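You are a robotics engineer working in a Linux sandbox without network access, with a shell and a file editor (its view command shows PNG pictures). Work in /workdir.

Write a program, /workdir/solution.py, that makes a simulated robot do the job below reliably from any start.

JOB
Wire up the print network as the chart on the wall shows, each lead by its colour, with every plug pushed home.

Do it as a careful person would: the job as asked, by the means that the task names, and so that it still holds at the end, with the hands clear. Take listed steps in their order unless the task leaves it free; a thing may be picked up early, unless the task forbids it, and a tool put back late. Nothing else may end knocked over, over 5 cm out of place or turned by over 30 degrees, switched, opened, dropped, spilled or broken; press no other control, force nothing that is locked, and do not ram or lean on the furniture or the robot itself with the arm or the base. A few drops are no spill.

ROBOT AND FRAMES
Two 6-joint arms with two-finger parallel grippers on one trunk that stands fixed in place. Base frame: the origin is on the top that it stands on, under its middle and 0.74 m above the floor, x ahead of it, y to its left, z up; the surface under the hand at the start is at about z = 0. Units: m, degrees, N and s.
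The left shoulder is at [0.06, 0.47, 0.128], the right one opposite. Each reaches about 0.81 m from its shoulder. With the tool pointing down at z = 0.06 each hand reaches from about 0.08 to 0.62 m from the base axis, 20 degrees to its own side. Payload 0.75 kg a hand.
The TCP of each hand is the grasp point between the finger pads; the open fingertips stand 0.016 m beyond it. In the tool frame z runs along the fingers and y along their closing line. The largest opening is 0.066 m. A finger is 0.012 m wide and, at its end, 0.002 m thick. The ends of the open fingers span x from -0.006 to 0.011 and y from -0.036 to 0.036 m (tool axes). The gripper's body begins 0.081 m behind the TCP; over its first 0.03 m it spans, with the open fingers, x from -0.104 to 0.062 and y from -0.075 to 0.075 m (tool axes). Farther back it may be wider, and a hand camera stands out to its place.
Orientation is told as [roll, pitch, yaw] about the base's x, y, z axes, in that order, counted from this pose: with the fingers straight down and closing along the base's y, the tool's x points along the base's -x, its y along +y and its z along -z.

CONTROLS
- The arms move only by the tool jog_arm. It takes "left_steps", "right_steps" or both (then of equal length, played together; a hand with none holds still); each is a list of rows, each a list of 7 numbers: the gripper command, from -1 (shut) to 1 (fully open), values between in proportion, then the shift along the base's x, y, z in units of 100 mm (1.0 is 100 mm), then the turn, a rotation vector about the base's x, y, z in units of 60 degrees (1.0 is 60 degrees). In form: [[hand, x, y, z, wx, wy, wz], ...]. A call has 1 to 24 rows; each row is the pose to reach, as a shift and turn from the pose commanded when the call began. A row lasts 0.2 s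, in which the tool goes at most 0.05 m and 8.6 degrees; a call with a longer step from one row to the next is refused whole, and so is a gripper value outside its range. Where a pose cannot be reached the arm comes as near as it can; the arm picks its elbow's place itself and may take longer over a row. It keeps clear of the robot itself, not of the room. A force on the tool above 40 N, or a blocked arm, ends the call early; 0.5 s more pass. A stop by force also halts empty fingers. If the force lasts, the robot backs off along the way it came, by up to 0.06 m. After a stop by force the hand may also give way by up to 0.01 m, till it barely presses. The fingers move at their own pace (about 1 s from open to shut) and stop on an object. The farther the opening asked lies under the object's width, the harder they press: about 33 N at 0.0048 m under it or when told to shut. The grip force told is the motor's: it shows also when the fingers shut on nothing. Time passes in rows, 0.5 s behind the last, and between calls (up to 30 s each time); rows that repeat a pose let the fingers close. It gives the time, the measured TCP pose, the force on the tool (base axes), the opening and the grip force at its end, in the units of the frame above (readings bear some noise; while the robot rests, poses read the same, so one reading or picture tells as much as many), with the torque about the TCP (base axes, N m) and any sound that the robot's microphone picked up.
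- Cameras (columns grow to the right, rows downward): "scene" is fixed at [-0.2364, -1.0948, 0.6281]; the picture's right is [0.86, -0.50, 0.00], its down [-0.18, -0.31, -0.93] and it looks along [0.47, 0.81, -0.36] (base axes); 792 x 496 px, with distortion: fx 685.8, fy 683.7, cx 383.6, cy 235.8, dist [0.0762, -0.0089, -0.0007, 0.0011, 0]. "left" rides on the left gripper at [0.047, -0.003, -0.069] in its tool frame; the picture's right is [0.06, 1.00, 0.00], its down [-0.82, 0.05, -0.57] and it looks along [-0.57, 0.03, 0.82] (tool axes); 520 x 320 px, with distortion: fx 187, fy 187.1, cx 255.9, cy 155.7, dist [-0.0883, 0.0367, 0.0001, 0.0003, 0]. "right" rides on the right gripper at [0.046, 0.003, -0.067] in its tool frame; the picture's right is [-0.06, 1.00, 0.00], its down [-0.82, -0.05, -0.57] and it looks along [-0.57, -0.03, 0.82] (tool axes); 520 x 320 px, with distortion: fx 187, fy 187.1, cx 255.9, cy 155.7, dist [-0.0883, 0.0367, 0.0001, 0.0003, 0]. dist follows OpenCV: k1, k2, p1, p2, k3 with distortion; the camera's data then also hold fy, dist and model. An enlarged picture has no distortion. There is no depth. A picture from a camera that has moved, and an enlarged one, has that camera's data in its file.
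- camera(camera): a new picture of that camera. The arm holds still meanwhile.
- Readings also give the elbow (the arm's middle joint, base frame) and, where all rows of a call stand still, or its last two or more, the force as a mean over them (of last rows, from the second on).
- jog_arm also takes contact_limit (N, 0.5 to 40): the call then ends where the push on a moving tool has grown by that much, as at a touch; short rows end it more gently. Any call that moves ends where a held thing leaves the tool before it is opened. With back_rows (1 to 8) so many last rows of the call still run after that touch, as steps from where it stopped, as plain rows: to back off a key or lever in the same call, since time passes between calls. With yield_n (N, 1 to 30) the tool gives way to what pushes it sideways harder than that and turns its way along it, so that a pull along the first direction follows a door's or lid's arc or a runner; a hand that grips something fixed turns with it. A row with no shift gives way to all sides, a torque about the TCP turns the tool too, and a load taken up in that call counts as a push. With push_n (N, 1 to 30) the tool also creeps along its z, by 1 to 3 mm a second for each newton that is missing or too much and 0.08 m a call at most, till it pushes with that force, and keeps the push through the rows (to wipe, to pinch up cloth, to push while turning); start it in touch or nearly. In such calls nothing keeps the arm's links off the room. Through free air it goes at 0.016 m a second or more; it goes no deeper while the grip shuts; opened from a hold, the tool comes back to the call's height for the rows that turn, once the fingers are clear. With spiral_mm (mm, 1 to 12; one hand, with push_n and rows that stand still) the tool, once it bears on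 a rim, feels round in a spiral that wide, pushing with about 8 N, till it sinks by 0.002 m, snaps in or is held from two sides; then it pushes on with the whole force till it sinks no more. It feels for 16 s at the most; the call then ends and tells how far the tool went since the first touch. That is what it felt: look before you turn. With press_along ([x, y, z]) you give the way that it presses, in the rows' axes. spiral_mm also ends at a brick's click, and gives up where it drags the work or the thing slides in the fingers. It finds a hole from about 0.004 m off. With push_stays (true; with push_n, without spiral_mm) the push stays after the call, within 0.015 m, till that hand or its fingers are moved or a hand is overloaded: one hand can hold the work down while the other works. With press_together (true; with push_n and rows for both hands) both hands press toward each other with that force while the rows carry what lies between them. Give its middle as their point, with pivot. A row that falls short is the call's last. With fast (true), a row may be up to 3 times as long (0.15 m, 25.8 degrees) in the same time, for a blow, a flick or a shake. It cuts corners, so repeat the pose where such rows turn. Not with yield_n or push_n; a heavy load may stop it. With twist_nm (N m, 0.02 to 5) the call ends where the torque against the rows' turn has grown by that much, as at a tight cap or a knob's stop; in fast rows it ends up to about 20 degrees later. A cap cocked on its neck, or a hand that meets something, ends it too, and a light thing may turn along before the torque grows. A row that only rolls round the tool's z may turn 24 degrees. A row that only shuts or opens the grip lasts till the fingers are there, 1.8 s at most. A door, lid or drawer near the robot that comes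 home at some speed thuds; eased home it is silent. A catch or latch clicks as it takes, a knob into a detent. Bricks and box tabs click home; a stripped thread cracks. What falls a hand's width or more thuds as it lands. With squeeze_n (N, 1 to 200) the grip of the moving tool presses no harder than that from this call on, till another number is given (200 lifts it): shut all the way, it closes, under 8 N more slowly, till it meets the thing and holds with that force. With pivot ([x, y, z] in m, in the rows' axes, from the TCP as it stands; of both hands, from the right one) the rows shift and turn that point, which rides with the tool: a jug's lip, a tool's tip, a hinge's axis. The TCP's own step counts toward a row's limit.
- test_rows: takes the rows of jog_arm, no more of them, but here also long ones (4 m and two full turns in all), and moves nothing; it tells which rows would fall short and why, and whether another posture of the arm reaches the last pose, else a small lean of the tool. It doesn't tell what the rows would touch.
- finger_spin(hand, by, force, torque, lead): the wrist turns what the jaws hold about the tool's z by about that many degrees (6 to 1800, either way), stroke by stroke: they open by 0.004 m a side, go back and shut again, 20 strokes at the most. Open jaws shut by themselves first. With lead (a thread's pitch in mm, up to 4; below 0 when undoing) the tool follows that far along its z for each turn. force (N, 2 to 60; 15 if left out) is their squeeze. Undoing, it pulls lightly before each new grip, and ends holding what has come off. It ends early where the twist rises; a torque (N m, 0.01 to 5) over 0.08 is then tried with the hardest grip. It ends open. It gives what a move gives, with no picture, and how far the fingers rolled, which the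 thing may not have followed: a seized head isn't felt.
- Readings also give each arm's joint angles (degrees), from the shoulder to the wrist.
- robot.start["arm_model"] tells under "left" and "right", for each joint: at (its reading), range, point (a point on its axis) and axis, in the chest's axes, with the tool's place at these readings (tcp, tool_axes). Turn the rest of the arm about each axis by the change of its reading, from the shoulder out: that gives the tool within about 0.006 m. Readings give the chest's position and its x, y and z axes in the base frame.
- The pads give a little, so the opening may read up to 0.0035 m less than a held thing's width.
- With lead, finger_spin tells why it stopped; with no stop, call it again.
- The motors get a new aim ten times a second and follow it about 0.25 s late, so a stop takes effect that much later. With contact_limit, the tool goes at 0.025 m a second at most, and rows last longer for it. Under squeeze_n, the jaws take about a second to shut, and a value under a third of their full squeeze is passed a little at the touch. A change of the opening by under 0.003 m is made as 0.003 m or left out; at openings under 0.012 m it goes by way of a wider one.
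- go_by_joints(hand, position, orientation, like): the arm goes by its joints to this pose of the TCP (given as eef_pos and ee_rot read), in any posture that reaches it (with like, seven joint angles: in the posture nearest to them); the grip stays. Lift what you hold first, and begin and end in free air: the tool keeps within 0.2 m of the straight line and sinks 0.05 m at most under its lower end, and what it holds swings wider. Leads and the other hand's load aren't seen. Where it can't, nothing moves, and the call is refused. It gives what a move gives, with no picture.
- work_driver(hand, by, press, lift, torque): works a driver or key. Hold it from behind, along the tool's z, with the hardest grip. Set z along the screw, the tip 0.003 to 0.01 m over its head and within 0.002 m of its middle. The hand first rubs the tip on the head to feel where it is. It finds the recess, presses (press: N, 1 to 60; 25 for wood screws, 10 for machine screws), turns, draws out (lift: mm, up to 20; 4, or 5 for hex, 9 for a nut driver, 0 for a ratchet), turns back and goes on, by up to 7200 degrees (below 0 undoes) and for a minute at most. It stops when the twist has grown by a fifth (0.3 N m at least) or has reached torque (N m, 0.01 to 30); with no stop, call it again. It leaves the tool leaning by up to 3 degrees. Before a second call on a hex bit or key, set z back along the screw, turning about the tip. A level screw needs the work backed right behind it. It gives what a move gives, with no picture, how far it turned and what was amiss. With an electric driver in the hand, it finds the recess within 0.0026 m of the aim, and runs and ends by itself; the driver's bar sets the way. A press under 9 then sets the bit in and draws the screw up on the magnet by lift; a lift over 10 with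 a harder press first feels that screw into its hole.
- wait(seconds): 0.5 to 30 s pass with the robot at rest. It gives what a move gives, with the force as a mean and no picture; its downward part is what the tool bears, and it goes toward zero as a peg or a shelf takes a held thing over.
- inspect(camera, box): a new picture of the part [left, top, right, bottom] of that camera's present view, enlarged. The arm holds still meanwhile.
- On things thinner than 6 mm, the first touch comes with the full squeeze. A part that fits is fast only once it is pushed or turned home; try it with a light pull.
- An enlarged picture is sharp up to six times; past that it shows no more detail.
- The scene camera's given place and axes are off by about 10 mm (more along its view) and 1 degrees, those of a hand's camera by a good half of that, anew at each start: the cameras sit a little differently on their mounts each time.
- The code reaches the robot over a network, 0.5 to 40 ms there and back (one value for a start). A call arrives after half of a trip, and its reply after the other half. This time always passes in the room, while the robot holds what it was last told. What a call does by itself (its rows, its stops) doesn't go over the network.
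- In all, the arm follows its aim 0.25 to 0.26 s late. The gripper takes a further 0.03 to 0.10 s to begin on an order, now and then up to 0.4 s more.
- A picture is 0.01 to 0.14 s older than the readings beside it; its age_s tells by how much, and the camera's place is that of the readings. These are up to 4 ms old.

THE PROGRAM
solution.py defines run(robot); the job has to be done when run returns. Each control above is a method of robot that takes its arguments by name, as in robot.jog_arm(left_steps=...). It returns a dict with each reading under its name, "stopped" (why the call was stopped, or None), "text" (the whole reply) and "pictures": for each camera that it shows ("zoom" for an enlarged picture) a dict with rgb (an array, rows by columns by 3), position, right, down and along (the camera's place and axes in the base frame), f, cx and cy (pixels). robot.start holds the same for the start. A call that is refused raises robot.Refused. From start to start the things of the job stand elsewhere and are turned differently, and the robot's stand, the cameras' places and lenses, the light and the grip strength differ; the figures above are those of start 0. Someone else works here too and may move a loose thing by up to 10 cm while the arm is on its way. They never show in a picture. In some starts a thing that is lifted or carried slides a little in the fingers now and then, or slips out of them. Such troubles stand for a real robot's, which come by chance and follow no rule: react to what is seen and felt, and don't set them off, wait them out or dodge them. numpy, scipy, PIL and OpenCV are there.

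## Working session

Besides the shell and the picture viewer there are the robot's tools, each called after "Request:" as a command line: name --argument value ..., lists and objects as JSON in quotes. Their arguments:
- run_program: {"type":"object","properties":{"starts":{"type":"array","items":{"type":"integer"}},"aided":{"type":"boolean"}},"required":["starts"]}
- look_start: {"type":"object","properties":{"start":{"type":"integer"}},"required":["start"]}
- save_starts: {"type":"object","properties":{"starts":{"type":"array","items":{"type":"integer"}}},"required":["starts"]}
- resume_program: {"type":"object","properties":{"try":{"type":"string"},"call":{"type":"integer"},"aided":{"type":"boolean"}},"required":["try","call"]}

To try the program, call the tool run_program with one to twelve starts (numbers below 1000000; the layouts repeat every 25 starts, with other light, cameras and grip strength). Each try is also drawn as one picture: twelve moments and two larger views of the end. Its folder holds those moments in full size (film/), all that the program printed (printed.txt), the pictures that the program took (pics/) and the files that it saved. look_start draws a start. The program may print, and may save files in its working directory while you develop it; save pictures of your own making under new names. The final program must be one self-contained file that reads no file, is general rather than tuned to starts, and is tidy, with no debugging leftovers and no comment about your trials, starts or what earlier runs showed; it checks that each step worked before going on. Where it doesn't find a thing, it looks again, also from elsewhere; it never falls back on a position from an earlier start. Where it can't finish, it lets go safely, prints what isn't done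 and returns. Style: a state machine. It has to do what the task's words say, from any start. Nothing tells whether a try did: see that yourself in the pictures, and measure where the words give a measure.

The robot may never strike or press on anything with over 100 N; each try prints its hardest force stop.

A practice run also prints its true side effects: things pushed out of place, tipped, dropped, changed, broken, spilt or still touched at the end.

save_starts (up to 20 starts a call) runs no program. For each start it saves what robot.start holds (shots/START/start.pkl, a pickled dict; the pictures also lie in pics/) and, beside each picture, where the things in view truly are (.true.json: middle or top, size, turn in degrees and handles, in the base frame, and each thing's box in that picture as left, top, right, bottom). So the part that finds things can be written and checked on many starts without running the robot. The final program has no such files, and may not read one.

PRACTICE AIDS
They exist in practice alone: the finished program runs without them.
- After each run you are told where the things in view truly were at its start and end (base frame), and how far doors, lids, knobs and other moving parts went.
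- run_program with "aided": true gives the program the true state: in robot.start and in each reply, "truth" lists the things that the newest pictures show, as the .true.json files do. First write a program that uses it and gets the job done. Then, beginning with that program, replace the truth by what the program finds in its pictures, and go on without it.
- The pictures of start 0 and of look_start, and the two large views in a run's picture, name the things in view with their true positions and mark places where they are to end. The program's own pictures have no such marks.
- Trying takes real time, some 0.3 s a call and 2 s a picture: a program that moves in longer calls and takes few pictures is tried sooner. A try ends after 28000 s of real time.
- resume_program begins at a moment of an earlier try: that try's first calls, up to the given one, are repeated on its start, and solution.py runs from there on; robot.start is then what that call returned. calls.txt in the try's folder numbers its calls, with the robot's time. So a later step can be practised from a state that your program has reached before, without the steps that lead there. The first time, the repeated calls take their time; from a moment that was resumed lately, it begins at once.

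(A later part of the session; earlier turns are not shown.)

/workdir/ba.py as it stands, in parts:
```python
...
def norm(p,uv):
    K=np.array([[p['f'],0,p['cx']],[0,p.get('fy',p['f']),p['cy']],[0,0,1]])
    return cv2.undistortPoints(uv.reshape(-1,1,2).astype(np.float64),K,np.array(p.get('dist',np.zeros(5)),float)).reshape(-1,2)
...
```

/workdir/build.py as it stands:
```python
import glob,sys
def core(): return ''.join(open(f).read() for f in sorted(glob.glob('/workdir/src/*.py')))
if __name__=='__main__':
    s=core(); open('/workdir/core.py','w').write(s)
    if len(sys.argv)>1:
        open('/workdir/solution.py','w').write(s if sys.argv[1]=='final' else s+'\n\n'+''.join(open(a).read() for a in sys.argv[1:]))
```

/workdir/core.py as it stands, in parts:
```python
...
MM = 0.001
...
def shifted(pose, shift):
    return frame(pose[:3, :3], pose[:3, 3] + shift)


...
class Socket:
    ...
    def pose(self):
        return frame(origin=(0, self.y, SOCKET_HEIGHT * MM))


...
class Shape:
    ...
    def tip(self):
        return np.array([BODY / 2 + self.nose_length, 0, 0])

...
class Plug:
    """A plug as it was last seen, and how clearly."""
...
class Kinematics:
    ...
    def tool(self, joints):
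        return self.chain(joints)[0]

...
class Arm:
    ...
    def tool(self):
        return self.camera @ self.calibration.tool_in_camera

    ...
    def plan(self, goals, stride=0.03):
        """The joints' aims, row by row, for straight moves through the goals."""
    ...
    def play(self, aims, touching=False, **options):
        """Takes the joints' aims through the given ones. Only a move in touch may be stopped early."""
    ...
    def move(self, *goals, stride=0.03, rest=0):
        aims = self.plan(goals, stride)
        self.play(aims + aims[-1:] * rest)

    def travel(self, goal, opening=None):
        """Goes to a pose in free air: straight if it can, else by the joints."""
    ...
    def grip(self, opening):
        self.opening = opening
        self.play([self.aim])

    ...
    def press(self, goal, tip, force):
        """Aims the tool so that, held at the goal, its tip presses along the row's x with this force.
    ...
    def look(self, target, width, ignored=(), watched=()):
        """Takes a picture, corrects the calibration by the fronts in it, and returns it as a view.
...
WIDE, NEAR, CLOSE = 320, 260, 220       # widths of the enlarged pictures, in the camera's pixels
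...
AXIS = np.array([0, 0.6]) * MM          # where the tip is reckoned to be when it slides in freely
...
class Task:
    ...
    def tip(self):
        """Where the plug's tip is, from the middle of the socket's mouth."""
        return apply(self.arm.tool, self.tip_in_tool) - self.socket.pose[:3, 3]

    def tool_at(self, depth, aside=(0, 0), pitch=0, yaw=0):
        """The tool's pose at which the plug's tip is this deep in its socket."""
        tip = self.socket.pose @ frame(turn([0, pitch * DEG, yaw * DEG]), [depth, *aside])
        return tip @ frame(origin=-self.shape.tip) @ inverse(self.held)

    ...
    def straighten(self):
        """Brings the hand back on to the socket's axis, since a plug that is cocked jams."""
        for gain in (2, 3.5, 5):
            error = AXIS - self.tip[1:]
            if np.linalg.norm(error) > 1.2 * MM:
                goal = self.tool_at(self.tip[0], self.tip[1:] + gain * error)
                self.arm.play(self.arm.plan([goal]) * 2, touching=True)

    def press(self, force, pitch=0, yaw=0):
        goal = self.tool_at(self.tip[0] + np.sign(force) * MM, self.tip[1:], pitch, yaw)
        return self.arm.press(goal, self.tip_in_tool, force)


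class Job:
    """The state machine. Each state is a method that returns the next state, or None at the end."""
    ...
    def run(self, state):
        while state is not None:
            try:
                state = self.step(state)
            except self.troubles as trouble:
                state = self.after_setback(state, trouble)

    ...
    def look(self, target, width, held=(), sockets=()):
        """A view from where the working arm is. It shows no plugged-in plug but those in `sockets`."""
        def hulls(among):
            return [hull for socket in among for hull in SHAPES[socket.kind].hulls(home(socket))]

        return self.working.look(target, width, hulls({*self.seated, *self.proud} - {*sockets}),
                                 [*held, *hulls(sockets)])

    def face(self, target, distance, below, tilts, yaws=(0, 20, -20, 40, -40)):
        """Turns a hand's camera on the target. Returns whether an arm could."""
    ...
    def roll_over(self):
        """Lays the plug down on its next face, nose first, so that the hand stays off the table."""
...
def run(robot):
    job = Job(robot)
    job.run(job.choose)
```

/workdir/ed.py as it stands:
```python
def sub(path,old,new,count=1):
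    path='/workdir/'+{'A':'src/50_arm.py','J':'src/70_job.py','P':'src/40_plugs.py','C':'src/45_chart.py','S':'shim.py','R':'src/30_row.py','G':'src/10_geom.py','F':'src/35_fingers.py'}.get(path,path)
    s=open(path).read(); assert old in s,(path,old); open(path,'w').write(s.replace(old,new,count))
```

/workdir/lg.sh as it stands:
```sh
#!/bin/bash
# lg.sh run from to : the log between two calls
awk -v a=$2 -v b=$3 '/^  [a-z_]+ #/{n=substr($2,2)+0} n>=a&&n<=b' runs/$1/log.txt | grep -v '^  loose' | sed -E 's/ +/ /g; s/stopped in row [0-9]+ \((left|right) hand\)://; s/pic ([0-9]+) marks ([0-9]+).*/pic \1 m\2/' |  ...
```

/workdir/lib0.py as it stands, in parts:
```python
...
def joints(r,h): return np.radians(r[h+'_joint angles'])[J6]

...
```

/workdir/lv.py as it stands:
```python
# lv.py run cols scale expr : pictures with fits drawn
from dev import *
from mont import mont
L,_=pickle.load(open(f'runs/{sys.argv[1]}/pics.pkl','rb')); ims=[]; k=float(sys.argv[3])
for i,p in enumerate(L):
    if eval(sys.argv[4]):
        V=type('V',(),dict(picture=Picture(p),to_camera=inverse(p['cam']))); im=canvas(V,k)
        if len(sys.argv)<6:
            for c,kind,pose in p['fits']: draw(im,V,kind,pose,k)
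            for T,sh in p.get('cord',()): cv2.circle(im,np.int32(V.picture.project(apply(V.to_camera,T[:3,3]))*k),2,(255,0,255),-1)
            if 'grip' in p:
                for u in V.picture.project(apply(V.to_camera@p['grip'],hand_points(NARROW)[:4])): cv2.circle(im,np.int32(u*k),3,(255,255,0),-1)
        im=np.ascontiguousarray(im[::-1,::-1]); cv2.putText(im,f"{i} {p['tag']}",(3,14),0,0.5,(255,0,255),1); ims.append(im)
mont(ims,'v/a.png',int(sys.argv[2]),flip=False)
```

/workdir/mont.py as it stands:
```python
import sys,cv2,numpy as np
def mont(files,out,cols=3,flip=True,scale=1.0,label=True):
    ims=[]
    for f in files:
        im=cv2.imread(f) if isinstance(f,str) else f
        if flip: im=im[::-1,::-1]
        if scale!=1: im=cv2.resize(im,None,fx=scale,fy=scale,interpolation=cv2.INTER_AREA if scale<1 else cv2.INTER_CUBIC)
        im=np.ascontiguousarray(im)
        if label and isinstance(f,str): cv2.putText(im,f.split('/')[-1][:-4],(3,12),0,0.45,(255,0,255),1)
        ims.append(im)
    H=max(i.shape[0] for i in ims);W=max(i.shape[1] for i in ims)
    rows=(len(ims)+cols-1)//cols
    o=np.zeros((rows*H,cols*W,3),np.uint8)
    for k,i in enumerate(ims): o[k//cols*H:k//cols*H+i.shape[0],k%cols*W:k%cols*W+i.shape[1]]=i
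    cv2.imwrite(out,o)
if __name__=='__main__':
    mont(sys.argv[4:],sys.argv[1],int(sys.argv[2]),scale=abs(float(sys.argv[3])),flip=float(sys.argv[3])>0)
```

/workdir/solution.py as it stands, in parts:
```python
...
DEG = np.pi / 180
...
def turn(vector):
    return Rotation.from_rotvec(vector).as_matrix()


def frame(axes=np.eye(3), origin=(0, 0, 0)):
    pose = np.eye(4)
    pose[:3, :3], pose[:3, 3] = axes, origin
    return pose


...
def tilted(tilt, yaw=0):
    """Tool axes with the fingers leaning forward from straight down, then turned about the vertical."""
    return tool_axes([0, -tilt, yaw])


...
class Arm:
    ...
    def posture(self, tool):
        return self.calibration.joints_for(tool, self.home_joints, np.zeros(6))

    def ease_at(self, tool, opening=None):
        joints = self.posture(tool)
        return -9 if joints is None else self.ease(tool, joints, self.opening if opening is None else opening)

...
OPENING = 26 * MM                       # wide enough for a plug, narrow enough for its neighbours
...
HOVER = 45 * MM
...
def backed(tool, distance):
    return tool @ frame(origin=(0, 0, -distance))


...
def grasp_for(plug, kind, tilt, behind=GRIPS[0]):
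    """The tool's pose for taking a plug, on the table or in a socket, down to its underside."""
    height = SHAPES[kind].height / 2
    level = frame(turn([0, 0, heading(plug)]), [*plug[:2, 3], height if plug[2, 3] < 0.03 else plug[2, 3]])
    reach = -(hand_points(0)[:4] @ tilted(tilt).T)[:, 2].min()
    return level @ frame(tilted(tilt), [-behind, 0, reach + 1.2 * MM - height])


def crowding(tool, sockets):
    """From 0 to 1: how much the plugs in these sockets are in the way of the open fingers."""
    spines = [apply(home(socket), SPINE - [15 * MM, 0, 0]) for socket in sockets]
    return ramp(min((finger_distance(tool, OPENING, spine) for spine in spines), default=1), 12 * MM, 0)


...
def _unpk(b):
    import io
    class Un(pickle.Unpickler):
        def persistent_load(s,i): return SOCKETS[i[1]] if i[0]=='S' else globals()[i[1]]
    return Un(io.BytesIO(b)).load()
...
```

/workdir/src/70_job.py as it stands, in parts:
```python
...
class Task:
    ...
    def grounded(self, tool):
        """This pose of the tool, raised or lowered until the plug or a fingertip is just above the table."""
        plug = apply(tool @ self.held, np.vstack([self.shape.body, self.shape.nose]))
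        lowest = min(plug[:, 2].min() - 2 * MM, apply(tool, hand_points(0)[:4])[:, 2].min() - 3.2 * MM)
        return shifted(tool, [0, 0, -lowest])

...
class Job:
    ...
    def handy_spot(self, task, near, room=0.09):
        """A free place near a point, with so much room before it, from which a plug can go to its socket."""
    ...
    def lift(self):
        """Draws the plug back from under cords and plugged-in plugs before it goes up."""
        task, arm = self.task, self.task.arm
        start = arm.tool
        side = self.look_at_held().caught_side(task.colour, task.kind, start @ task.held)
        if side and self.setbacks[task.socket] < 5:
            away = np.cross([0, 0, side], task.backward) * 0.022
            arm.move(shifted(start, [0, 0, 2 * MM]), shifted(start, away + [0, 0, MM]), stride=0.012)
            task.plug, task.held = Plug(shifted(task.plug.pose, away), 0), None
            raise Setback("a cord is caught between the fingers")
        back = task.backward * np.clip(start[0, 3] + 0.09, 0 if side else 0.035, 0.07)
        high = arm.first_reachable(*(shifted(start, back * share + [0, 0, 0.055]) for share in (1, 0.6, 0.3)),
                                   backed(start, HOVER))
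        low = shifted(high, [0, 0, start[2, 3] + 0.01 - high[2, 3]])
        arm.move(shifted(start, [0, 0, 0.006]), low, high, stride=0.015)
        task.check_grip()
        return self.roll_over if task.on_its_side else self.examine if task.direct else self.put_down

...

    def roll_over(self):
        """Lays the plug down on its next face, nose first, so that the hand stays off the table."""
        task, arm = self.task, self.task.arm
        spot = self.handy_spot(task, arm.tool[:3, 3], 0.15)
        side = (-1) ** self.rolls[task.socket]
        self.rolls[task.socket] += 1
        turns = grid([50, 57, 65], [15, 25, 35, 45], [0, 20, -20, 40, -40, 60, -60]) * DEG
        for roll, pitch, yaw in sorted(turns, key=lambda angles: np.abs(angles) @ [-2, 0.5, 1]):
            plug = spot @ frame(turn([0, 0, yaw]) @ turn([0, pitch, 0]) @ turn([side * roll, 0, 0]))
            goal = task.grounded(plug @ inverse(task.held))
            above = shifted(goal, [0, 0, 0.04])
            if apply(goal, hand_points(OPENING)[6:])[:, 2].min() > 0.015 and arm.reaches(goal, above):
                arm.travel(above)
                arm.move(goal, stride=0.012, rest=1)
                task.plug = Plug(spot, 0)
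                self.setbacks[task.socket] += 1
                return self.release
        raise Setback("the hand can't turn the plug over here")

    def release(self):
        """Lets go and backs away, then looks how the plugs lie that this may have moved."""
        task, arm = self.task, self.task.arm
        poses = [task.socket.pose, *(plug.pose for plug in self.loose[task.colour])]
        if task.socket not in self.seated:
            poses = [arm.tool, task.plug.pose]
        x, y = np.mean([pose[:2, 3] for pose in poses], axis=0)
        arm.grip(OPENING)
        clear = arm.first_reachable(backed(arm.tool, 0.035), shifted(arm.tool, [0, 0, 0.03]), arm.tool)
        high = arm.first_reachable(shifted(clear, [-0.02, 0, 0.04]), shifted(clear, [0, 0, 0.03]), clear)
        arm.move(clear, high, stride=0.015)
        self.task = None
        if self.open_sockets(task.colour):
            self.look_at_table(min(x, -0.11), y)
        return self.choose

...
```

```bash
cd /workdir && ./lg.sh 053_start45 170 195 130| grep -v "^ pic\|^ cord\|choose"
```

```text
 push #173 t=None 
 #174 tip [ 3.9 0.4 -1.8 0.1 0.3 -0.3] F [-12.6 -0.4 1.2] gap 13.0 
 #175 tip [ 3.9 0.3 -1.8 0.1 0.2 -0.3] F [-22.7 -3.6 2.1] gap 13.0 
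 #176 tip [ 3.9 0.2 -1.8 -0.5 1.6 0.9] F [-22.4 -6.7 -4.7] gap 13.0 
 #177 tip [ 4.3 0.2 -1.8 -0.2 -1.5 -0.5] F [-23.1 -0.7 5.5] gap 13.0 
 #178 tip [ 3.3 0.1 -1.8 -0.6 0.5 0.5] F [ 2.1 2.3 -11.1] gap 13.0 
 #179 tip [ 0. -0. -1.6 -0.8 0.6 0.1] F [ 3.3 5.3 -8.9] gap 13.0 
 #180 tip [-1.1 1.1 7. -0.2 0.1 0.2] F [ 4.7 8.3 -3.5] gap 13.0 
 #181 tip [-0.3 1.2 7. -0.5 0.1 1. ] F [-19.5 1.8 3.6] gap 13.0 
 #182 tip [-1. 0.9 6.5 -0.7 0.2 1.1] F [-2.5 -4.6 -1.1] gap 13.0 
 withdraw #182 t=293.8 
 #183 tip [-20.2 15.4 4.8 0.1 0.9 1.8] F [2.3 3. 1. ] gap 13.0 
 #184 tip [-39.3 0.7 9.2 -0.3 0.3 0.1] F [ 5.3 7. -3.9] gap 13.0 
 examine #184 t=296.1 
 held [ 2.3 0. -11.4 0. -5.7 -1. ] 0.97 was 0.98 [ 3.3 -11.4 0.1] gap 13.0 33.1
 align #186 t=297.9 
 #187 tip [-38.8 -1.6 21.5 -0.1 0.2 0.3] F [1.7 1.3 2.8] gap 13.0 
 #188 tip [-15. -0.5 7. 0. 0. -0.2] F [-5.6 -6.2 -0.8] gap 13.0 
 held [ 2.5 -0. -11.2 0.1 -5.1 -1. ] 1.00 was 0.97 [ 2.3 -11.4 -5.7] gap 13.0 32.9
 #190 tip [-8.8 -2.2 4.6 -0. 0.1 -0.2] F [-5.3 -6.8 1. ] gap 13.0 
 #191 tip [-4.5 -0.7 3.2 0.1 0.1 -0.2] F [-5.7 -7. 0.8] gap 13.0 
 #192 tip [-2.4 -0.5 2.2 -0.3 0. 0.2] F [-5.5 -6.3 1.2] gap 13.0 
 #193 tip [-2.1 -0.2 1.8 0.2 0.3 -0.1] F [-4.6 -6.1 0.9] gap 13.0 
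 #194 tip [-2. 0.3 2.3 0. -0.2 -0.2] F [-2. -1. 2.3] gap 13.0 
 #195 tip [-1.9 -1. 1.3 -0.2 0.2 0.1] F [-2.6 -3.4 0.1] gap 13.0 
END 306.0 195 seated 5 checked 0
```

```bash
cd /workdir && python3 - <<'E'
from ed import sub
sub('J','''            if task.snapped or slid.any() or not task.gripped:
                break
            if count in (4, 8):
                task.straighten()
            if task.press(*push):
                break
''','''            askew = count > 3 and np.linalg.norm(task.tip[1:] - AXIS) > 2 * MM
            if task.snapped or slid.any() or askew or not task.gripped or task.press(*push):
                break
''')
sub('J','''    def straighten(self):
        """Brings the hand back on to the socket's axis, since a plug that is cocked jams."""
        for gain in (2, 3.5, 5):
            error = AXIS - self.tip[1:]
            if np.linalg.norm(error) > 1.2 * MM:
                goal = self.tool_at(self.tip[0], self.tip[1:] + gain * error)
                self.arm.play(self.arm.plan([goal]) * 2, touching=True)

''','')
E
echo '{"resume":["051_start40",318],"calls":375}' > cfg.json; python3 build.py shim.py; ls runs/051_start40/ck | sort -n | awk '$1+0>310 && $1+0<325'; grep -n "choose #31" runs/051_start40/log.txt
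```

```text
314.pkl
315.pkl
316.pkl
318.pkl
320.pkl
324.pkl
394:  choose #318 t=514.2 
```

Request:
resume_program --try "051_start40" --call 318

```text
start 40: the program ran to its end; ended at 604 s after 62 calls; force stops 0; side effects: net red lead a is still touched; net grey lead is still touched; picture: runs/054_start40/film.png
truly, at the start (base frame, m): black usb lead middle [0.28, 0.286, 0.003]; black usb plug middle [0.365, 0.368, 0.006], turned -60.0 degrees; black usb plug middle [0.392, 0.321, 0.006], turned -59.0 degrees; blue network lead middle [0.198, 0.239, 0.004]; blue network plug middle [0.317, 0.256, 0.007], turned -94.0 degrees; blue network plug middle [0.312, 0.203, 0.007], turned -95.0 degrees; yellow network lead middle [0.188, 0.09, 0.003]; yellow network plug middle [0.303, 0.127, 0.007], turned -81.0 degrees; yellow network plug middle [0.306, 0.077, 0.007], turned -85.0 degrees; green network lead middle [0.191, 0.008, 0.003]; green network plug middle [0.308, -0.001, 0.007], turned -106.0 degrees; green network plug middle [0.298, -0.052, 0.007], turned -108.0 degrees; grey usb lead middle [0.245, -0.117, 0.003]; grey usb plug middle [0.363, -0.105, 0.006], turned -98.0 degrees; grey usb plug middle [0.355, -0.159, 0.006], turned -98.0 degrees; red power lead middle [0.23, -0.316, 0.003]
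truly, at the end (base frame, m): black usb lead middle [0.287, 0.349, 0.026]; black usb plug middle [0.398, 0.384, 0.047], turned -90.0 degrees; blue network lead middle [0.298, 0.15, 0.027]; blue network plug middle [0.401, 0.251, 0.046], turned -90.0 degrees; blue network plug middle [0.401, 0.047, 0.046], turned -90.0 degrees; yellow network lead middle [0.288, 0.13, 0.022]; yellow network plug middle [0.401, 0.176, 0.046], turned -90.0 degrees; yellow network plug middle [0.401, 0.101, 0.045], turned -90.0 degrees; green network lead middle [0.287, -0.042, 0.023]; green network plug middle [0.401, -0.007, 0.046], turned -90.0 degrees; green network plug middle [0.401, -0.08, 0.046], turned -90.0 degrees; grey usb lead middle [0.291, -0.173, 0.023]; grey usb plug middle [0.4, -0.126, 0.046], turned -90.0 degrees; grey usb plug middle [0.399, -0.244, 0.046], turned -90.0 degrees; red power lead middle [0.259, -0.352, 0.015]; red power plug middle [0.305, -0.231, 0.007], turned -46.0 degrees
take_cord (POWER DC A): something is in the hand's way
```

```bash
cd /workdir && ./lg.sh 054_start40 310 380 130| grep -v "^ pic\|^ cord \|choose\|^ #"
```

```text
 take_cord #318 t=None 
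 cordgrasp right [-221.8 -409.3 17.6 -0. -30. 34.8] pull [-54.3 25.5 0. ]
 !! SETBACK take_cord POWER DC A Setback something is in the hand's way -> release
 release #322 t=520.8 
== red POWER DC A right 30 [ -77.7 -316.9 7.1 0. -0.9 34.8] 0.99
 approach #326 t=526.0 
 grasp #329 t=530.0 
 lift #332 t=533.6 
 examine #334 t=535.8 
 held [ 3.1 -0. -12.4 -0. -0.3 -0.5] 1.00 was 1.00 [ 3.9 -12.7 0.3] gap 13.0 33.7
 align #336 t=538.3 
 held [ 3.4 0. -12.4 -0. 0.5 -0.6] 1.00 was 1.00 [ 3.1 -12.4 -0.3] gap 13.0 33.0
 enter #344 t=545.7 
 push #345 t=558.3 
 release #346 t=559.0 
== grey LABEL PRINTER USB right 40 [ -62.2 -207.4 5.9 0.1 1.1 3.8] 0.61
 approach #350 t=563.8 
 grasp #353 t=567.7 
 lift #356 t=571.1 
 examine #358 t=573.5 
 held [ 4.6 -0. -13. 0. -1.2 -0.4] 1.00 was 0.99 [ 4.7 -13.5 -2.4] gap 14.8 32.2
 align #360 t=575.3 
 held [ 3.7 0. -13.2 0.3 -3.8 -0.2] 0.37 was 0.36 [ 4.6 -13. -1.2] gap 14.8 32.6
 enter #366 t=581.4 
 push #367 t=589.2 
 release #368 t=589.9 
== red PRINT SERVER DC IN right 25 [-112.8 -275.4 7.4 0.1 -0.9 43.9] 0.99
 approach #370 t=592.5 
 grasp #373 t=596.5 RUNUP 24/26/0.00
END 603.9 380 seated 13 checked 0
```

```bash
cd /workdir && ./lg.sh 054_start40 318 322 170; cat > ck.py <<'E'
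# load a checkpoint offline: from ck import *; job=load(run,call)
import sys,pickle,io
sys.path.insert(0,'/workdir')
import solution as S_
from solution import *
def load(run,call):
    b,n=pickle.load(open(f'/workdir/runs/{run}/ck/{call}.pkl','rb')); j=S_._unpk(b); j.__dict__.setdefault('refusals',Counter()); return j
E
python3 - <<'E'
from ck import *
j=load('051_start40',318); t=j.task; a=t.arm
print(a.shoulder)
for tilt in range(15,51,5):
    g=grasp_for(t.plug.pose,t.kind,tilt); print(tilt,'%.2f %.2f %.2f'%(crowding(g,j.seated),a.ease_at(g,OPENING),a.ease_at(backed(g,HOVER),OPENING)))
G=frame(turn([0,0,34.8*DEG])@tilted(30),[-.2218,-.4093,.0176])
for d in (0,.018,.045,.09): print(np.degrees(a.posture(backed(G,d))),a.ease_at(backed(G,d)))
print(np.degrees(a.kinematics.limits).T)
E
```

```text
 take_cord #318 t=None 
 pic 0 m0
 cord 6 6 6 6 6 6 6 6 6 5 2 0 5 6 7 6 7 6 0 5 7 6 6
 cordgrasp right [-221.8 -409.3 17.6 -0. -30. 34.8] pull [-54.3 25.5 0. ]
 #322 tool [-245.9 -426.9 71. ] F [-2.8 -3.8 6.2] gap 15.1 right hand out of reach, approached as far as the arm can: row 3 (row 3: the arm would meet the robot's body; s
 !! SETBACK take_cord POWER DC A Setback something is in the hand's way -> release
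 release #322 t=520.8 
 pic 1 m1084
[-0.4 -0.5  0.1]
15 1.00 0.38 1.00
20 1.00 1.00 1.00
25 1.00 0.74 1.00
30 1.00 0.23 0.84
35 0.84 -0.27 0.31
40 0.64 -0.90 -0.22
45 0.44 -0.55 -0.93
50 0.24 -0.78 -0.39
[ 45.1 -36.  171.1 -21.7  17.6  24.7] 0.6632109141322404
[ 46.2 -45.2 170.3 -16.6  27.4  20. ] 0.7614351572593303
[ 48.5 -56.8 168.2 -14.5  41.3  18.8] 1
[ 55.8 -69.7 162.8 -16.   60.6  23.5] 1
[[-175. -104.    2. -175. -105. -175.]
 [ 175.   70.  178.  175.  126.  175.]]
```

```bash
cd /workdir && grep -h "meet the\|out of reach, app" runs/0[345]*/log.txt | cut -c1-260 | head; python3 - <<'E'
import pickle,glob,numpy as np
np.set_printoptions(precision=0,suppress=True,linewidth=150)
R=[]
for f in glob.glob('/workdir/runs/0[345][1479]_*/moves.pkl'):
    for m in pickle.load(open(f,'rb')): R.append((np.degrees(m['q']),m['state'],f[14:25],m['call'],m['hand']))
R.sort(key=lambda r:-r[0][2])
for r in R[:14]: print(*r)
print(np.percentile([r[0][2] for r in R],[90,99,99.9]))
E
```

```text
    #95 err [-4.9 -7.5  9.6] F [-0.2 -2.4  3.7] gap 25.8 left hand out of reach, approached as far as the arm can: row 1 (row 1: the arm would meet the robot's body; short by 0.004 m and 0.0 degrees)
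    #279 tool [-240.3   -2.9  119. ] F [ 1.2 14.6 -1.5] gap 65.9 right hand out of reach, approached as far as the arm can: row 4 (row 4: the arm is stretched; short by 0.006 m and 2.0 degrees)
    #322 tool [-245.9 -426.9   71. ] F [-2.8 -3.8  6.2] gap 15.1 right hand out of reach, approached as far as the arm can: row 3 (row 3: the arm would meet the robot's body; short by 0.004 m and 0.0 degrees)
[ 49. -62. 167. -14.  48.  18.] release 054_start40 323 right
[ 49. -63. 167. -14.  48.  18.] take_cord 054_start40 322 right
[ 53. -70. 163. -14.  60.  21.] take_cord 054_start40 321 right
[  23.   -7.  156.  131.   26. -145.] grasp 051_start30 375 right
[ 91. -73. 155. -29.  82.  55.] release 054_start40 324 right
[  38.  -11.  154. -106.   29.  128.] align 051_start40 441 right
[  26.   -0.  154.  143.   28. -155.] grasp 051_start30 376 right
[ 45. -11. 152. -36.  45. 121.] grasp 037_start16 206 left
[ 45. -11. 152. -36.  45. 121.] grasp 037_start16 205 left
[ 39. -10. 152.  43.  13. -49.] release 051_start30 419 right
[  26.   -4.  152.  132.   24. -144.] approach 051_start30 373 right
[ 39. -10. 152.  45.  13. -52.] drag 051_start30 418 right
[ 58.  -5. 151. -48.  56. 142.] release 037_start16 96 left
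[  27.    5.  151.  148.   30. -159.] grasp 051_start30 377 right
[132. 143. 151.]
```

```bash
cd /workdir && python3 - <<'E'
from ed import sub
sub('A','''        return min(1, (joints[2] - 14 * DEG) / (25 * DEG), (joints[4] - 7 * DEG) / (15 * DEG),
''','''        elbow, wrist = joints[[2, 4]] / DEG
        return min(1, (elbow - 14) / 25, (162 - elbow) / 10, (wrist - 7) / 15,
''')
sub('J','''                arm.travel(above)
''','''                print("DBG", np.degrees([side * roll, pitch, yaw]))
                arm.travel(above)
''')
E
grep -A9 "^== \(green\|yellow\|blue\|grey\|black\)" runs/051_start42/log.txt | grep "^==\|lift #\|examine #" | cut -c1-90 | paste - - | head -12; grep "examine #" runs/051_start42/log.txt | tr '\n' ' '
```

```text
== yellow GATEWAY WAN left 30  [-37.6  61.4   7.1  -0.   -1.    1.4] 0.95	  lift #44 t=71.2 
== black DISK USB left 30  [-30.6 306.8   5.9  -0.6  -0.2  -0. ] 0.90	  lift #116 t=189.6 
== black COMPUTER USB left 30  [-31.2 253.9   6.1   0.5  -1.1  -0.2] 0.80	  lift #141 t=223.6 
== blue COMPUTER LAN left 30  [-74.5 207.5   7.2  -0.1   0.7  12. ] 0.98	  lift #162 t=253.7 
== blue GATEWAY LAN 1 left 30  [-61.3 154.1   7.1   0.5  -0.6   8.8] 0.99	  lift #186 t=287.6 
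== yellow MODEM OUT left 35  [-42.8 114.7   7.   -0.9  -0.4   3.7] 0.97	  lift #206 t=321.2 
== grey LABEL PRINTER USB right 30  [ -87.2 -181.8    6.    -0.3    1.1   23.4] 0.83	  lift #278 t=425.3 
== grey PRINT SERVER USB right 30  [-107.4 -134.5    6.1    1.5    0.3   46.3] 0.84	  lift #300 t=461.3 
== green PRINT SERVER LAN right 30  [-109.7  -61.4    7.     0.6   -0.1   31. ] 0.99	  lift #323 t=504.3 
== green GATEWAY LAN 2 right 30  [-133.9  -13.7    7.    -0.4   -0.3   46.9] 0.98	  lift #348 t=539.5 
  examine #46 t=73.7    examine #71 t=113.5    examine #97 t=153.1    examine #118 t=192.0    examine #143 t=226.0    examine #164 t=255.9    examine #188 t=289.8    examine #208 t=323.2    examine #235 t=358.4    examine #260 t=394.0    examine #280 t=427.7    examine #302 t=463.5    examine #325 t=506.5    examine #350 t=541.7  
```

```bash
cd /workdir && echo '{"resume":["051_start42",208],"calls":265,"state":"roll_over"}' > cfg.json; python3 build.py shim.py
```

```text
(no output)
```

Request:
resume_program --try "051_start42" --call 208

```text
start 42: the program ran to its end; ended at 422 s after 59 calls; force stops 0; side effects: net red lead a is still touched; picture: runs/055_start42/film.png
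truly, at the start (base frame, m): black usb lead middle [0.321, 0.328, 0.003]; black usb plug middle [0.436, 0.354, 0.006], turned -91.0 degrees; black usb plug middle [0.435, 0.3, 0.006], turned -91.0 degrees; blue network lead middle [0.285, 0.203, 0.003]; blue network plug middle [0.393, 0.254, 0.007], turned -77.0 degrees; blue network plug middle [0.405, 0.201, 0.007], turned -77.0 degrees; yellow network lead middle [0.312, 0.132, 0.003]; yellow network plug middle [0.429, 0.163, 0.007], turned -88.0 degrees; yellow network plug middle [0.43, 0.109, 0.007], turned -88.0 degrees; green network lead middle [0.244, -0.051, 0.003]; green network plug middle [0.331, 0.031, 0.007], turned -59.0 degrees; green network plug middle [0.359, -0.015, 0.007], turned -59.0 degrees; grey usb lead middle [0.264, -0.162, 0.004]; grey usb plug middle [0.356, -0.088, 0.006], turned -63.0 degrees; grey usb plug middle [0.379, -0.136, 0.006], turned -65.0 degrees; red power lead middle [0.226, -0.227, 0.003]
truly, at the end (base frame, m): black usb lead middle [0.337, 0.348, 0.025]; black usb plug middle [0.45, 0.384, 0.046], turned -90.0 degrees; black usb plug middle [0.449, 0.311, 0.047], turned -90.0 degrees; blue network lead middle [0.348, 0.15, 0.027]; blue network plug middle [0.451, 0.251, 0.046], turned -90.0 degrees; blue network plug middle [0.451, 0.047, 0.046], turned -90.0 degrees; yellow network lead middle [0.346, 0.112, 0.024]; yellow network plug middle [0.451, 0.176, 0.046], turned -90.0 degrees; yellow network plug middle [0.451, 0.101, 0.046], turned -90.0 degrees; green network lead middle [0.244, -0.051, 0.003]; green network plug middle [0.331, 0.031, 0.007], turned -59.0 degrees; green network plug middle [0.359, -0.015, 0.007], turned -59.0 degrees; grey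 usb lead middle [0.265, -0.163, 0.003]; grey usb plug middle [0.356, -0.088, 0.006], turned -63.0 degrees; grey usb plug middle [0.379, -0.136, 0.006], turned -65.0 degrees; red power lead middle [0.307, -0.288, 0.043]
DBG [65. 35.  0.]
```

```bash
cd /workdir && cat > rl.sh <<'E'
grep DBG runs/$1/printed.txt | tr '\n' ' '; echo; grep -E "^==|roll_over|SETBACK|examine #|enter #|withdraw #|snap|thud|gap 1[1-6]" runs/$1/log.txt | grep -v " tip .*gap [0-9.]* $" | sed -E 's/ +/ /g; s/#[0-9]+ err.*gap/gap/; s/#[0-9]+ tip.*heard/heard/' | cut -c1-90 | grep -v "held\|tip" | tr '\n' '|'; echo
E
bash rl.sh 055_start42; echo '{"resume":["051_start42",350],"calls":407,"state":"roll_over"}' > cfg.json
```

```text
DBG [65. 35.  0.] 
 roll_over #208 t=None |== yellow MODEM OUT left 30 [-141.4 215.3 7.1 -1. -0.2 16.1] 0.90| gap 13.9 | examine #222 t=344.9 | enter #230 t=352.8 |== red POWER DC A right 30 [-124. -286.2 7.3 -0. -0.7 6. ] 0.99| gap 13.0 | examine #243 t=381.9 | enter #251 t=389.6 |== red PRINT SERVER DC IN right 25 [-125.2 -249.2 7.2 -0.2 -0.5 50.8] 0.99| gap 13.0 | examine #265 t=419.1 |
```

Request:
resume_program --try "051_start42" --call 350

```text
start 42: the program ran to its end; ended at 617 s after 44 calls; force stops 0; side effects: none; picture: runs/056_start42/film.png
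truly, at the start (base frame, m): black usb lead middle [0.321, 0.328, 0.003]; black usb plug middle [0.436, 0.354, 0.006], turned -91.0 degrees; black usb plug middle [0.435, 0.3, 0.006], turned -91.0 degrees; blue network lead middle [0.285, 0.203, 0.003]; blue network plug middle [0.393, 0.254, 0.007], turned -77.0 degrees; blue network plug middle [0.405, 0.201, 0.007], turned -77.0 degrees; yellow network lead middle [0.312, 0.132, 0.003]; yellow network plug middle [0.429, 0.163, 0.007], turned -88.0 degrees; yellow network plug middle [0.43, 0.109, 0.007], turned -88.0 degrees; green network lead middle [0.244, -0.051, 0.003]; green network plug middle [0.331, 0.031, 0.007], turned -59.0 degrees; green network plug middle [0.359, -0.015, 0.007], turned -59.0 degrees; grey usb lead middle [0.264, -0.162, 0.004]; grey usb plug middle [0.356, -0.088, 0.006], turned -63.0 degrees; grey usb plug middle [0.379, -0.136, 0.006], turned -65.0 degrees; red power lead middle [0.226, -0.227, 0.003]
truly, at the end (base frame, m): black usb lead middle [0.337, 0.348, 0.025]; black usb plug middle [0.45, 0.384, 0.046], turned -90.0 degrees; black usb plug middle [0.449, 0.311, 0.047], turned -90.0 degrees; blue network lead middle [0.348, 0.15, 0.027]; blue network plug middle [0.451, 0.251, 0.046], turned -90.0 degrees; blue network plug middle [0.451, 0.047, 0.046], turned -90.0 degrees; yellow network lead middle [0.339, 0.13, 0.021]; yellow network plug middle [0.451, 0.176, 0.046], turned -90.0 degrees; yellow network plug middle [0.451, 0.101, 0.046], turned -90.0 degrees; green network lead middle [0.338, -0.049, 0.022]; green network plug middle [0.451, -0.007, 0.045], turned -91.0 degrees; green network plug middle [0.451, -0.08, 0.046], turned -90.0 degrees; grey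 usb lead middle [0.339, -0.186, 0.025]; grey usb plug middle [0.45, -0.126, 0.046], turned -90.0 degrees; grey usb plug middle [0.449, -0.244, 0.047], turned -89.0 degrees; red power lead middle [0.347, -0.272, 0.026]
DBG [65. 35.  0.]
```

```bash
cd /workdir && bash rl.sh 056_start42
```

```text
DBG [65. 35.  0.] 
 roll_over #350 t=None |== green GATEWAY LAN 2 right 30 [-140.7 -27.1 7. -1. -0.1 44.1] 0.98| gap 13.9 | examine #364 t=564.6 | enter #372 t=573.3 | heard: snap|
```

```bash
cd /workdir && cat > x6.py <<'E'
t=job.task; a=t.arm
job.roll_over()
T=a.tool@t.held; P=T[:3,3]
job.look(P,NEAR)
for o in (18,26,36):
    a.grip(o*MM); job.look(P,NEAR)
G=a.tool
for d in (0.012,0.025,0.045):
    a.move(backed(G,d),stride=0.01); job.look(P,NEAR)
job.face(P,0.15,10,(20,30,10)); job.look(P,150)
E
echo '{"resume":["051_start42",350],"exec":"x6.py"}' > cfg.json
```

```text
(no output)
```

Request:
resume_program --try "051_start42" --call 350

```text
start 42: the program ran to its end; ended at 558 s after 17 calls; force stops 0; side effects: none; picture: runs/057_start42/film.png
truly, at the start (base frame, m): black usb lead middle [0.321, 0.328, 0.003]; black usb plug middle [0.436, 0.354, 0.006], turned -91.0 degrees; black usb plug middle [0.435, 0.3, 0.006], turned -91.0 degrees; blue network lead middle [0.285, 0.203, 0.003]; blue network plug middle [0.393, 0.254, 0.007], turned -77.0 degrees; blue network plug middle [0.405, 0.201, 0.007], turned -77.0 degrees; yellow network lead middle [0.312, 0.132, 0.003]; yellow network plug middle [0.429, 0.163, 0.007], turned -88.0 degrees; yellow network plug middle [0.43, 0.109, 0.007], turned -88.0 degrees; green network lead middle [0.244, -0.051, 0.003]; green network plug middle [0.331, 0.031, 0.007], turned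 -59.0 degrees; green network plug middle [0.359, -0.015, 0.007], turned -59.0 degrees; grey usb lead middle [0.264, -0.162, 0.004]; grey usb plug middle [0.356, -0.088, 0.006], turned -63.0 degrees; grey usb plug middle [0.379, -0.136, 0.006], turned -65.0 degrees; red power lead middle [0.226, -0.227, 0.003]
truly, at the end (base frame, m): black usb lead middle [0.337, 0.348, 0.025]; black usb plug middle [0.45, 0.384, 0.046], turned -90.0 degrees; black usb plug middle [0.449, 0.311, 0.047], turned -90.0 degrees; blue network lead middle [0.348, 0.15, 0.027]; blue network plug middle [0.451, 0.251, 0.046], turned -90.0 degrees; blue network plug middle [0.451, 0.047, 0.046], turned -90.0 degrees; yellow network lead middle [0.339, 0.13, 0.021]; yellow network plug middle [0.451, 0.176, 0.046], turned -90.0 degrees; yellow network plug middle [0.451, 0.101, 0.046], turned -90.0 degrees; green network lead middle [0.31, -0.096, 0.013]; green network plug middle [0.334, 0.017, 0.007], turned -50.0 degrees; green network plug middle [0.451, -0.08, 0.045], turned -90.0 degrees; grey usb lead middle [0.339, -0.187, 0.025]; grey usb plug middle [0.45, -0.126, 0.046], turned -90.0 degrees; grey usb plug middle [0.449, -0.244, 0.047], turned -89.0 degrees; red power lead middle [0.347, -0.272, 0.026]
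DBG [65. 35.  0.]
```

```bash
cd /workdir && tail -3 runs/057_start42/log.txt; python3 lv.py 057_start42 3 0.8 'True' n
```

```text
    pic 6 marks 729 729 [ 0.1  0.1  0.  -0.  -0.   0.1] chi 0
    pic 7 marks 0 0 [0. 0. 0. 0. 0. 0.] chi 0
END 557.9 367 seated 13 checked 0
```

View /workdir/v/a.png

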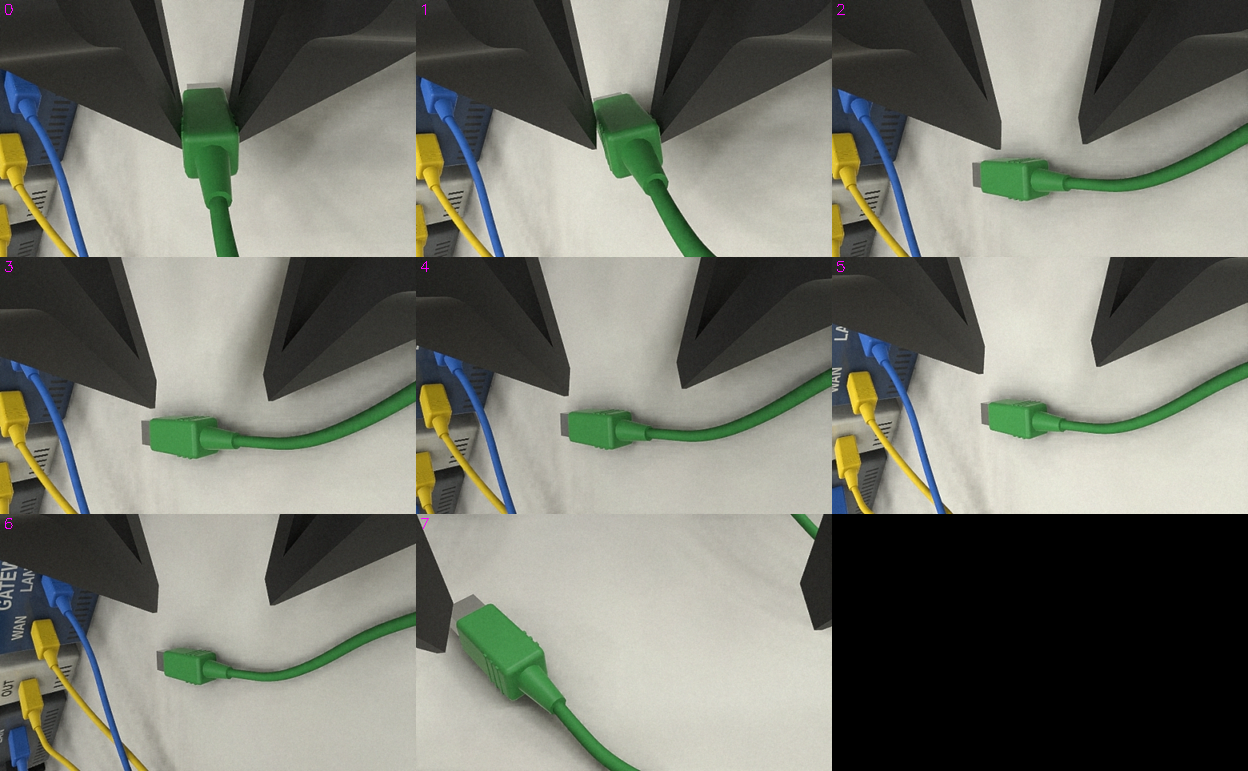

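```bash
cd /workdir && python3 lv.py 050_start30 3 0.8 'p["tag"] in ("release","take_cord") and i<22' n
```

```text
(no output)
```

View /workdir/v/a.png

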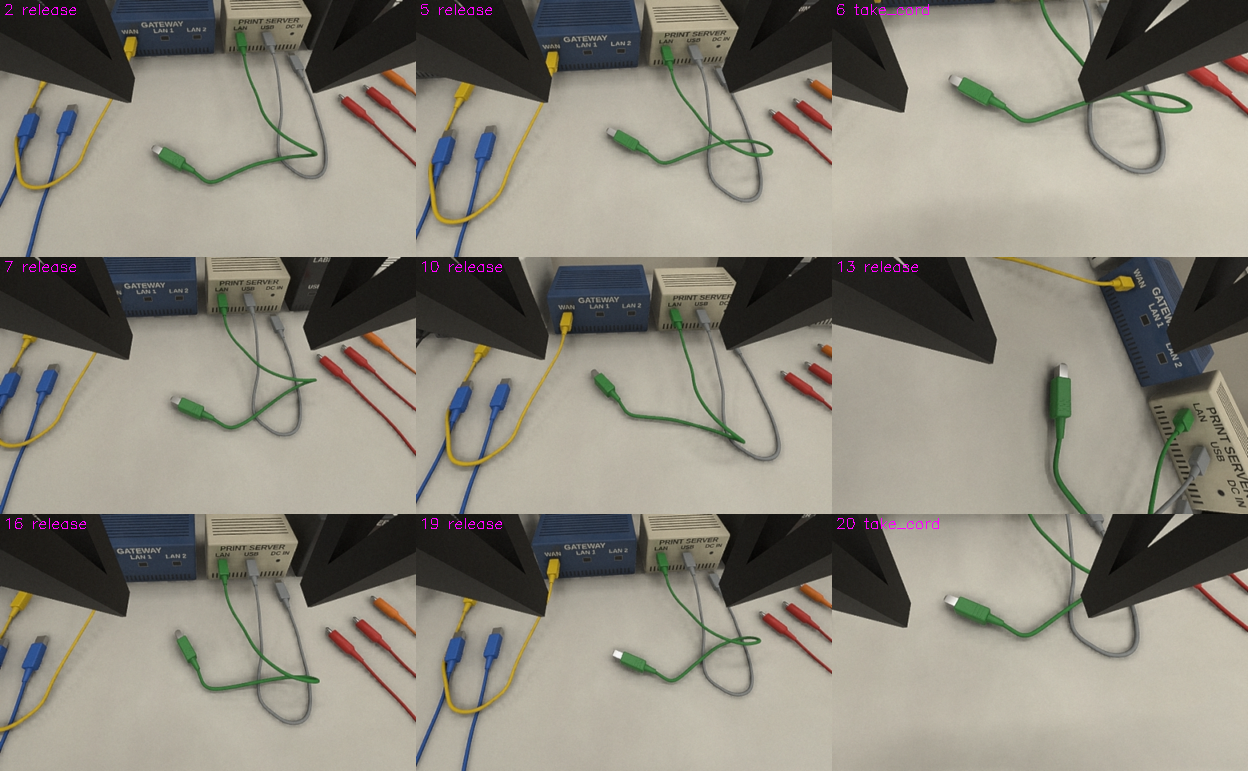

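```bash
cd /workdir && python3 - <<'E'
import re
from ed import sub
s=open('src/70_job.py').read()
a=s.index('    def roll_over(self):'); b=s.index('    def release(self):')
s=s[:a]+'''    def untwist(self):
        """Lets go of a plug that its cord has rolled over, wide to one side of its lead's other end."""
        task, arm = self.task, self.task.arm
        others = [socket.y for socket in self.seated if self.wiring[socket] == task.colour]
        others += [plug.pose[1, 3] for plug in self.loose[task.colour]] + [task.socket.y]
        side = np.sign(task.plug.pose[1, 3] - others[0]) * -(-1) ** self.rolls[task.socket]
        self.rolls[task.socket] += 1
        self.setbacks[task.socket] += 1
        spot = self.handy_spot(task, [0, others[0] + side * 0.15], 0.15)
        goal = shifted(task.grounded(grasp_for(spot, task.kind, task.tilt)), [0, 0, 0.012])
        arm.travel(shifted(goal, [0, 0, 0.04]))
        arm.move(goal, stride=0.012, rest=1)
        task.plug = Plug(spot, 0)
        return self.release

'''+s[b:]
s=s.replace('self.roll_over if','self.untwist if')
open('src/70_job.py','w').write(s)
E
sed -i 's/roll_over/untwist|spot/' rl.sh; echo '{"resume":["047_start30",221],"calls":300,"state":"untwist"}' > cfg.json; python3 build.py shim.py; grep -n "#221" runs/047_start30/log.txt; ls runs/047_start30/ck | head -30 | tr '\n' ' '; head -3 runs/047_start30/calls.txt; tail -2 runs/047_start30/calls.txt | cut -c1-200
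```

```text
11:  roll_over #221 t=354.7 
213.pkl 216.pkl 219.pkl 221.pkl 223.pkl 227.pkl 229.pkl 233.pkl 236.pkl 238.pkl 240.pkl 247.pkl 248.pkl 253.pkl 257.pkl 260.pkl 263.pkl 265.pkl 267.pkl 273.pkl 274.pkl 1 3.0 s jog_arm
2 4.5 s jog_arm
3 4.5 s inspect
277 437.6 s jog_arm
278 438.3 s jog_arm
```

```bash
cd /workdir && cat > x7.py <<'E'
_c=Job.cost
Job.cost=lambda j,p,s:_c(j,p,s)-10*(j.wiring[s]=='green')
job.run(job.untwist)
E
echo '{"resume":["047_start30",221],"calls":290,"exec":"x7.py","state":"untwist"}' > cfg.json
```

```text
(no output)
```

Request:
resume_program --try "047_start30" --call 221

```text
start 30: the program ran to its end; ended at 460 s after 72 calls; force stops 1, the hardest at 40 N; side effects: net blue lead b is still touched; picture: runs/058_start30/film.png
truly, at the start (base frame, m): black usb lead middle [0.274, 0.397, 0.003]; black usb plug middle [0.391, 0.41, 0.006], turned -97.0 degrees; black usb plug middle [0.385, 0.357, 0.006], turned -97.0 degrees; blue network lead middle [0.222, 0.199, 0.003]; blue network plug middle [0.337, 0.232, 0.007], turned -87.0 degrees; blue network plug middle [0.34, 0.179, 0.007], turned -87.0 degrees; yellow network lead middle [0.319, 0.225, 0.004]; yellow network plug middle [0.437, 0.243, 0.007], turned -94.0 degrees; yellow network plug middle [0.433, 0.189, 0.007], turned -94.0 degrees; green network lead middle [0.316, 0.137, 0.003]; green network plug middle [0.438, 0.139, 0.007], turned -107.0 degrees; green network plug middle [0.422, 0.087, 0.007], turned -107.0 degrees; grey usb lead middle [0.297, -0.138, 0.003]; grey usb plug middle [0.413, -0.118, 0.006], turned -94.0 degrees; grey usb plug middle [0.41, -0.172, 0.006], turned -94.0 degrees; red power lead middle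 [0.244, -0.311, 0.003]
truly, at the end (base frame, m): black usb lead middle [0.337, 0.346, 0.027]; black usb plug middle [0.449, 0.384, 0.047], turned -90.0 degrees; black usb plug middle [0.449, 0.311, 0.047], turned -90.0 degrees; blue network lead middle [0.307, 0.074, 0.013]; blue network plug middle [0.342, 0.207, 0.007], turned -38.0 degrees; blue network plug middle [0.451, 0.048, 0.046], turned -91.0 degrees; yellow network lead middle [0.329, 0.085, 0.014]; yellow network plug middle [0.389, 0.192, 0.007], turned -45.0 degrees; yellow network plug middle [0.45, 0.101, 0.045], turned -90.0 degrees; green network lead middle [0.352, -0.02, 0.025]; green network plug middle [0.451, -0.08, 0.046], turned -90.0 degrees; green network plug middle [0.451, -0.007, 0.045], turned 90.0 degrees; grey usb lead middle [0.329, -0.132, 0.014]; grey usb plug middle [0.449, -0.126, 0.046], turned -89.0 degrees; grey usb plug middle [0.431, -0.178, 0.006], turned -98.0 degrees; red power lead middle [0.244, -0.311, 0.003]
examine (GATEWAY LAN 1): stopped in row 6 (left hand): the held thing left the tool; the commanded pose is now the measured one
```

```bash
cd /workdir && bash rl.sh 058_start30;  python3 lv.py 058_start30 3 0.8 'p["tag"] in ("release","take_cord") and i<22' n
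```

```text
 untwist #221 t=None | spot [-180. -262. 0.]|== green GATEWAY LAN 2 right 25 [-221.8 -276. 7. 0. -0.6 -59.8] 0.95| gap 13.7 | examine #236 t=376.4 | enter #245 t=386.6 | heard: snap|== blue GATEWAY LAN 1 left 30 [-128.2 130.7 7.4 -0.4 -0.3 2.7] 0.98| gap 13.7 | examine #266 t=426.2 |== blue GATEWAY LAN 1 left 30 [-110. 7.1 7.1 1.1 -0.3 -14.2] 0.97| gap 13.7 | examine #279 t=442.7 | enter #288 t=451.5 | heard: snap|
```

View /workdir/v/a.png

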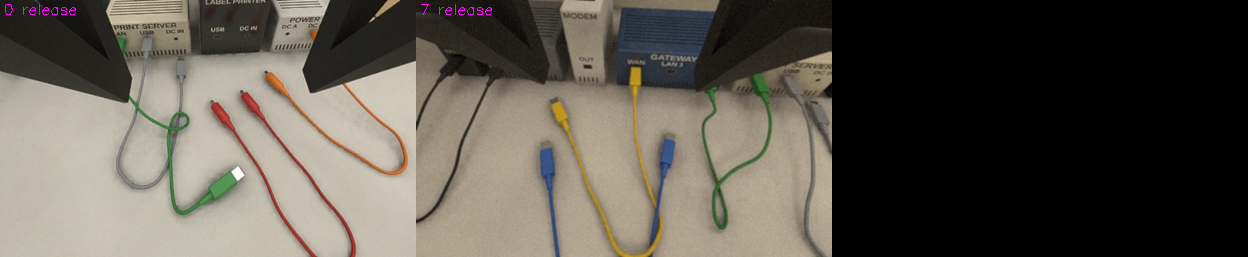

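```bash
cd /workdir && grep -n "^==\|gap 13.[2-4]" runs/041_start29/log.txt | grep -v "tip\|held" | awk 'NR>8' | sed -E 's/ +/ /g; s/ err.*gap/ gap/' | cut -c1-70 | tr '\n' '|' | cut -c1-2500; echo; grep -E " #(639|726|844) " runs/041_start29/log.txt | cut -c1-60
```

```text
266:== orange POWER DC B right 25 [ -97.4 -467.9 7.4 0.8 1.2 27.5] 0.9|297:== black COMPUTER USB left 25 INDIRECT-CORD [-78.3 235.7 5.8 0.1 0|308:== green GATEWAY LAN 2 left 30 [-53.1 -42.9 6.9 -0.4 0.6 8.2] 0.99|344:== black COMPUTER USB left 25 [-71.8 228.2 6.1 0.9 0.1 -24.2] 0.90|452:== orange LABEL PRINTER DC IN right 20 [ -72.1 -384.3 7.3 0.1 -1.4|482:== red POWER DC A right 30 [ -79.2 -319.1 7. -0.1 0.4 -27.6] 0.99|511:== grey LABEL PRINTER USB right 30 [-139.4 -182.1 5.8 0. 2.3 1.4] |541:== grey PRINT SERVER USB right 30 [-130.9 -131.7 5.7 -0.7 -0.1 56.|574:== green PRINT SERVER LAN right 30 [-46. -96.3 7.2 -0.5 0.7 7.1] 0|606:== yellow MODEM OUT left 30 [-45.7 77.8 7.4 0.1 -0.5 7.1] 0.98|638:== yellow GATEWAY WAN left 30 [-39.4 26.8 7.3 0.4 -0.8 -7.6] 0.96|671:== blue GATEWAY LAN 1 left 30 [-152.8 95.8 7.3 -1.9 1.6 -78.6] 0.9|705:== blue COMPUTER LAN left 30 INDIRECT-CORD [-22.1 237.5 7.3 0. 0.5|758:== black COMPUTER USB left 30 [-40.8 246.4 5.6 0.2 5.1 12.8] 0.70|788:== blue COMPUTER LAN left 15 INDIRECT-CORD [-74.6 177.1 7.2 -1.3 -|842:== blue COMPUTER LAN left 30 [-207.3 246.5 6.8 0.9 2. 87.9] 0.96|848: #645 gap 13.3 |925:== black DISK USB left 30 [-68.2 288.9 6.1 0.2 -0.1 36.1] 0.96|956:== blue COMPUTER LAN left 30 [-103.9 207.1 6.9 -4.6 0.1 -1.7] 0.94|963: #732 gap 13.3 |1046:== blue COMPUTER LAN left 40 [-86.9 233.9 7. -2.1 0.3 20.5] 0.93|1053: #799 gap 13.3 |1067:== black COMPUTER USB left 35 [-228.2 237.9 5.7 5. 2.4 107.8] 0.7|1075:== blue COMPUTER LAN left 25 INDIRECT-CORD [-85.1 192.3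 6.9 -4. 0|1087:== black COMPUTER USB left 25 INDIRECT-CORD [-155.7 285.6 6. 0.1 |1099:== black COMPUTER USB left 60 INDIRECT-CORD [-235.8 261.7 7.5 2.8|1108:== blue COMPUTER LAN left 25 [-133.6 161.1 7. -1.2 -0.1 -50. ] 0.|1115: #850 gap 13.3 |

  choose #639 t=989.8
  approach #639 t=989.8
  choose #726 t=1159.3
  approach #726 t=1159.3
  choose #844 t=1383.7
  approach #844 t=1383.7
```

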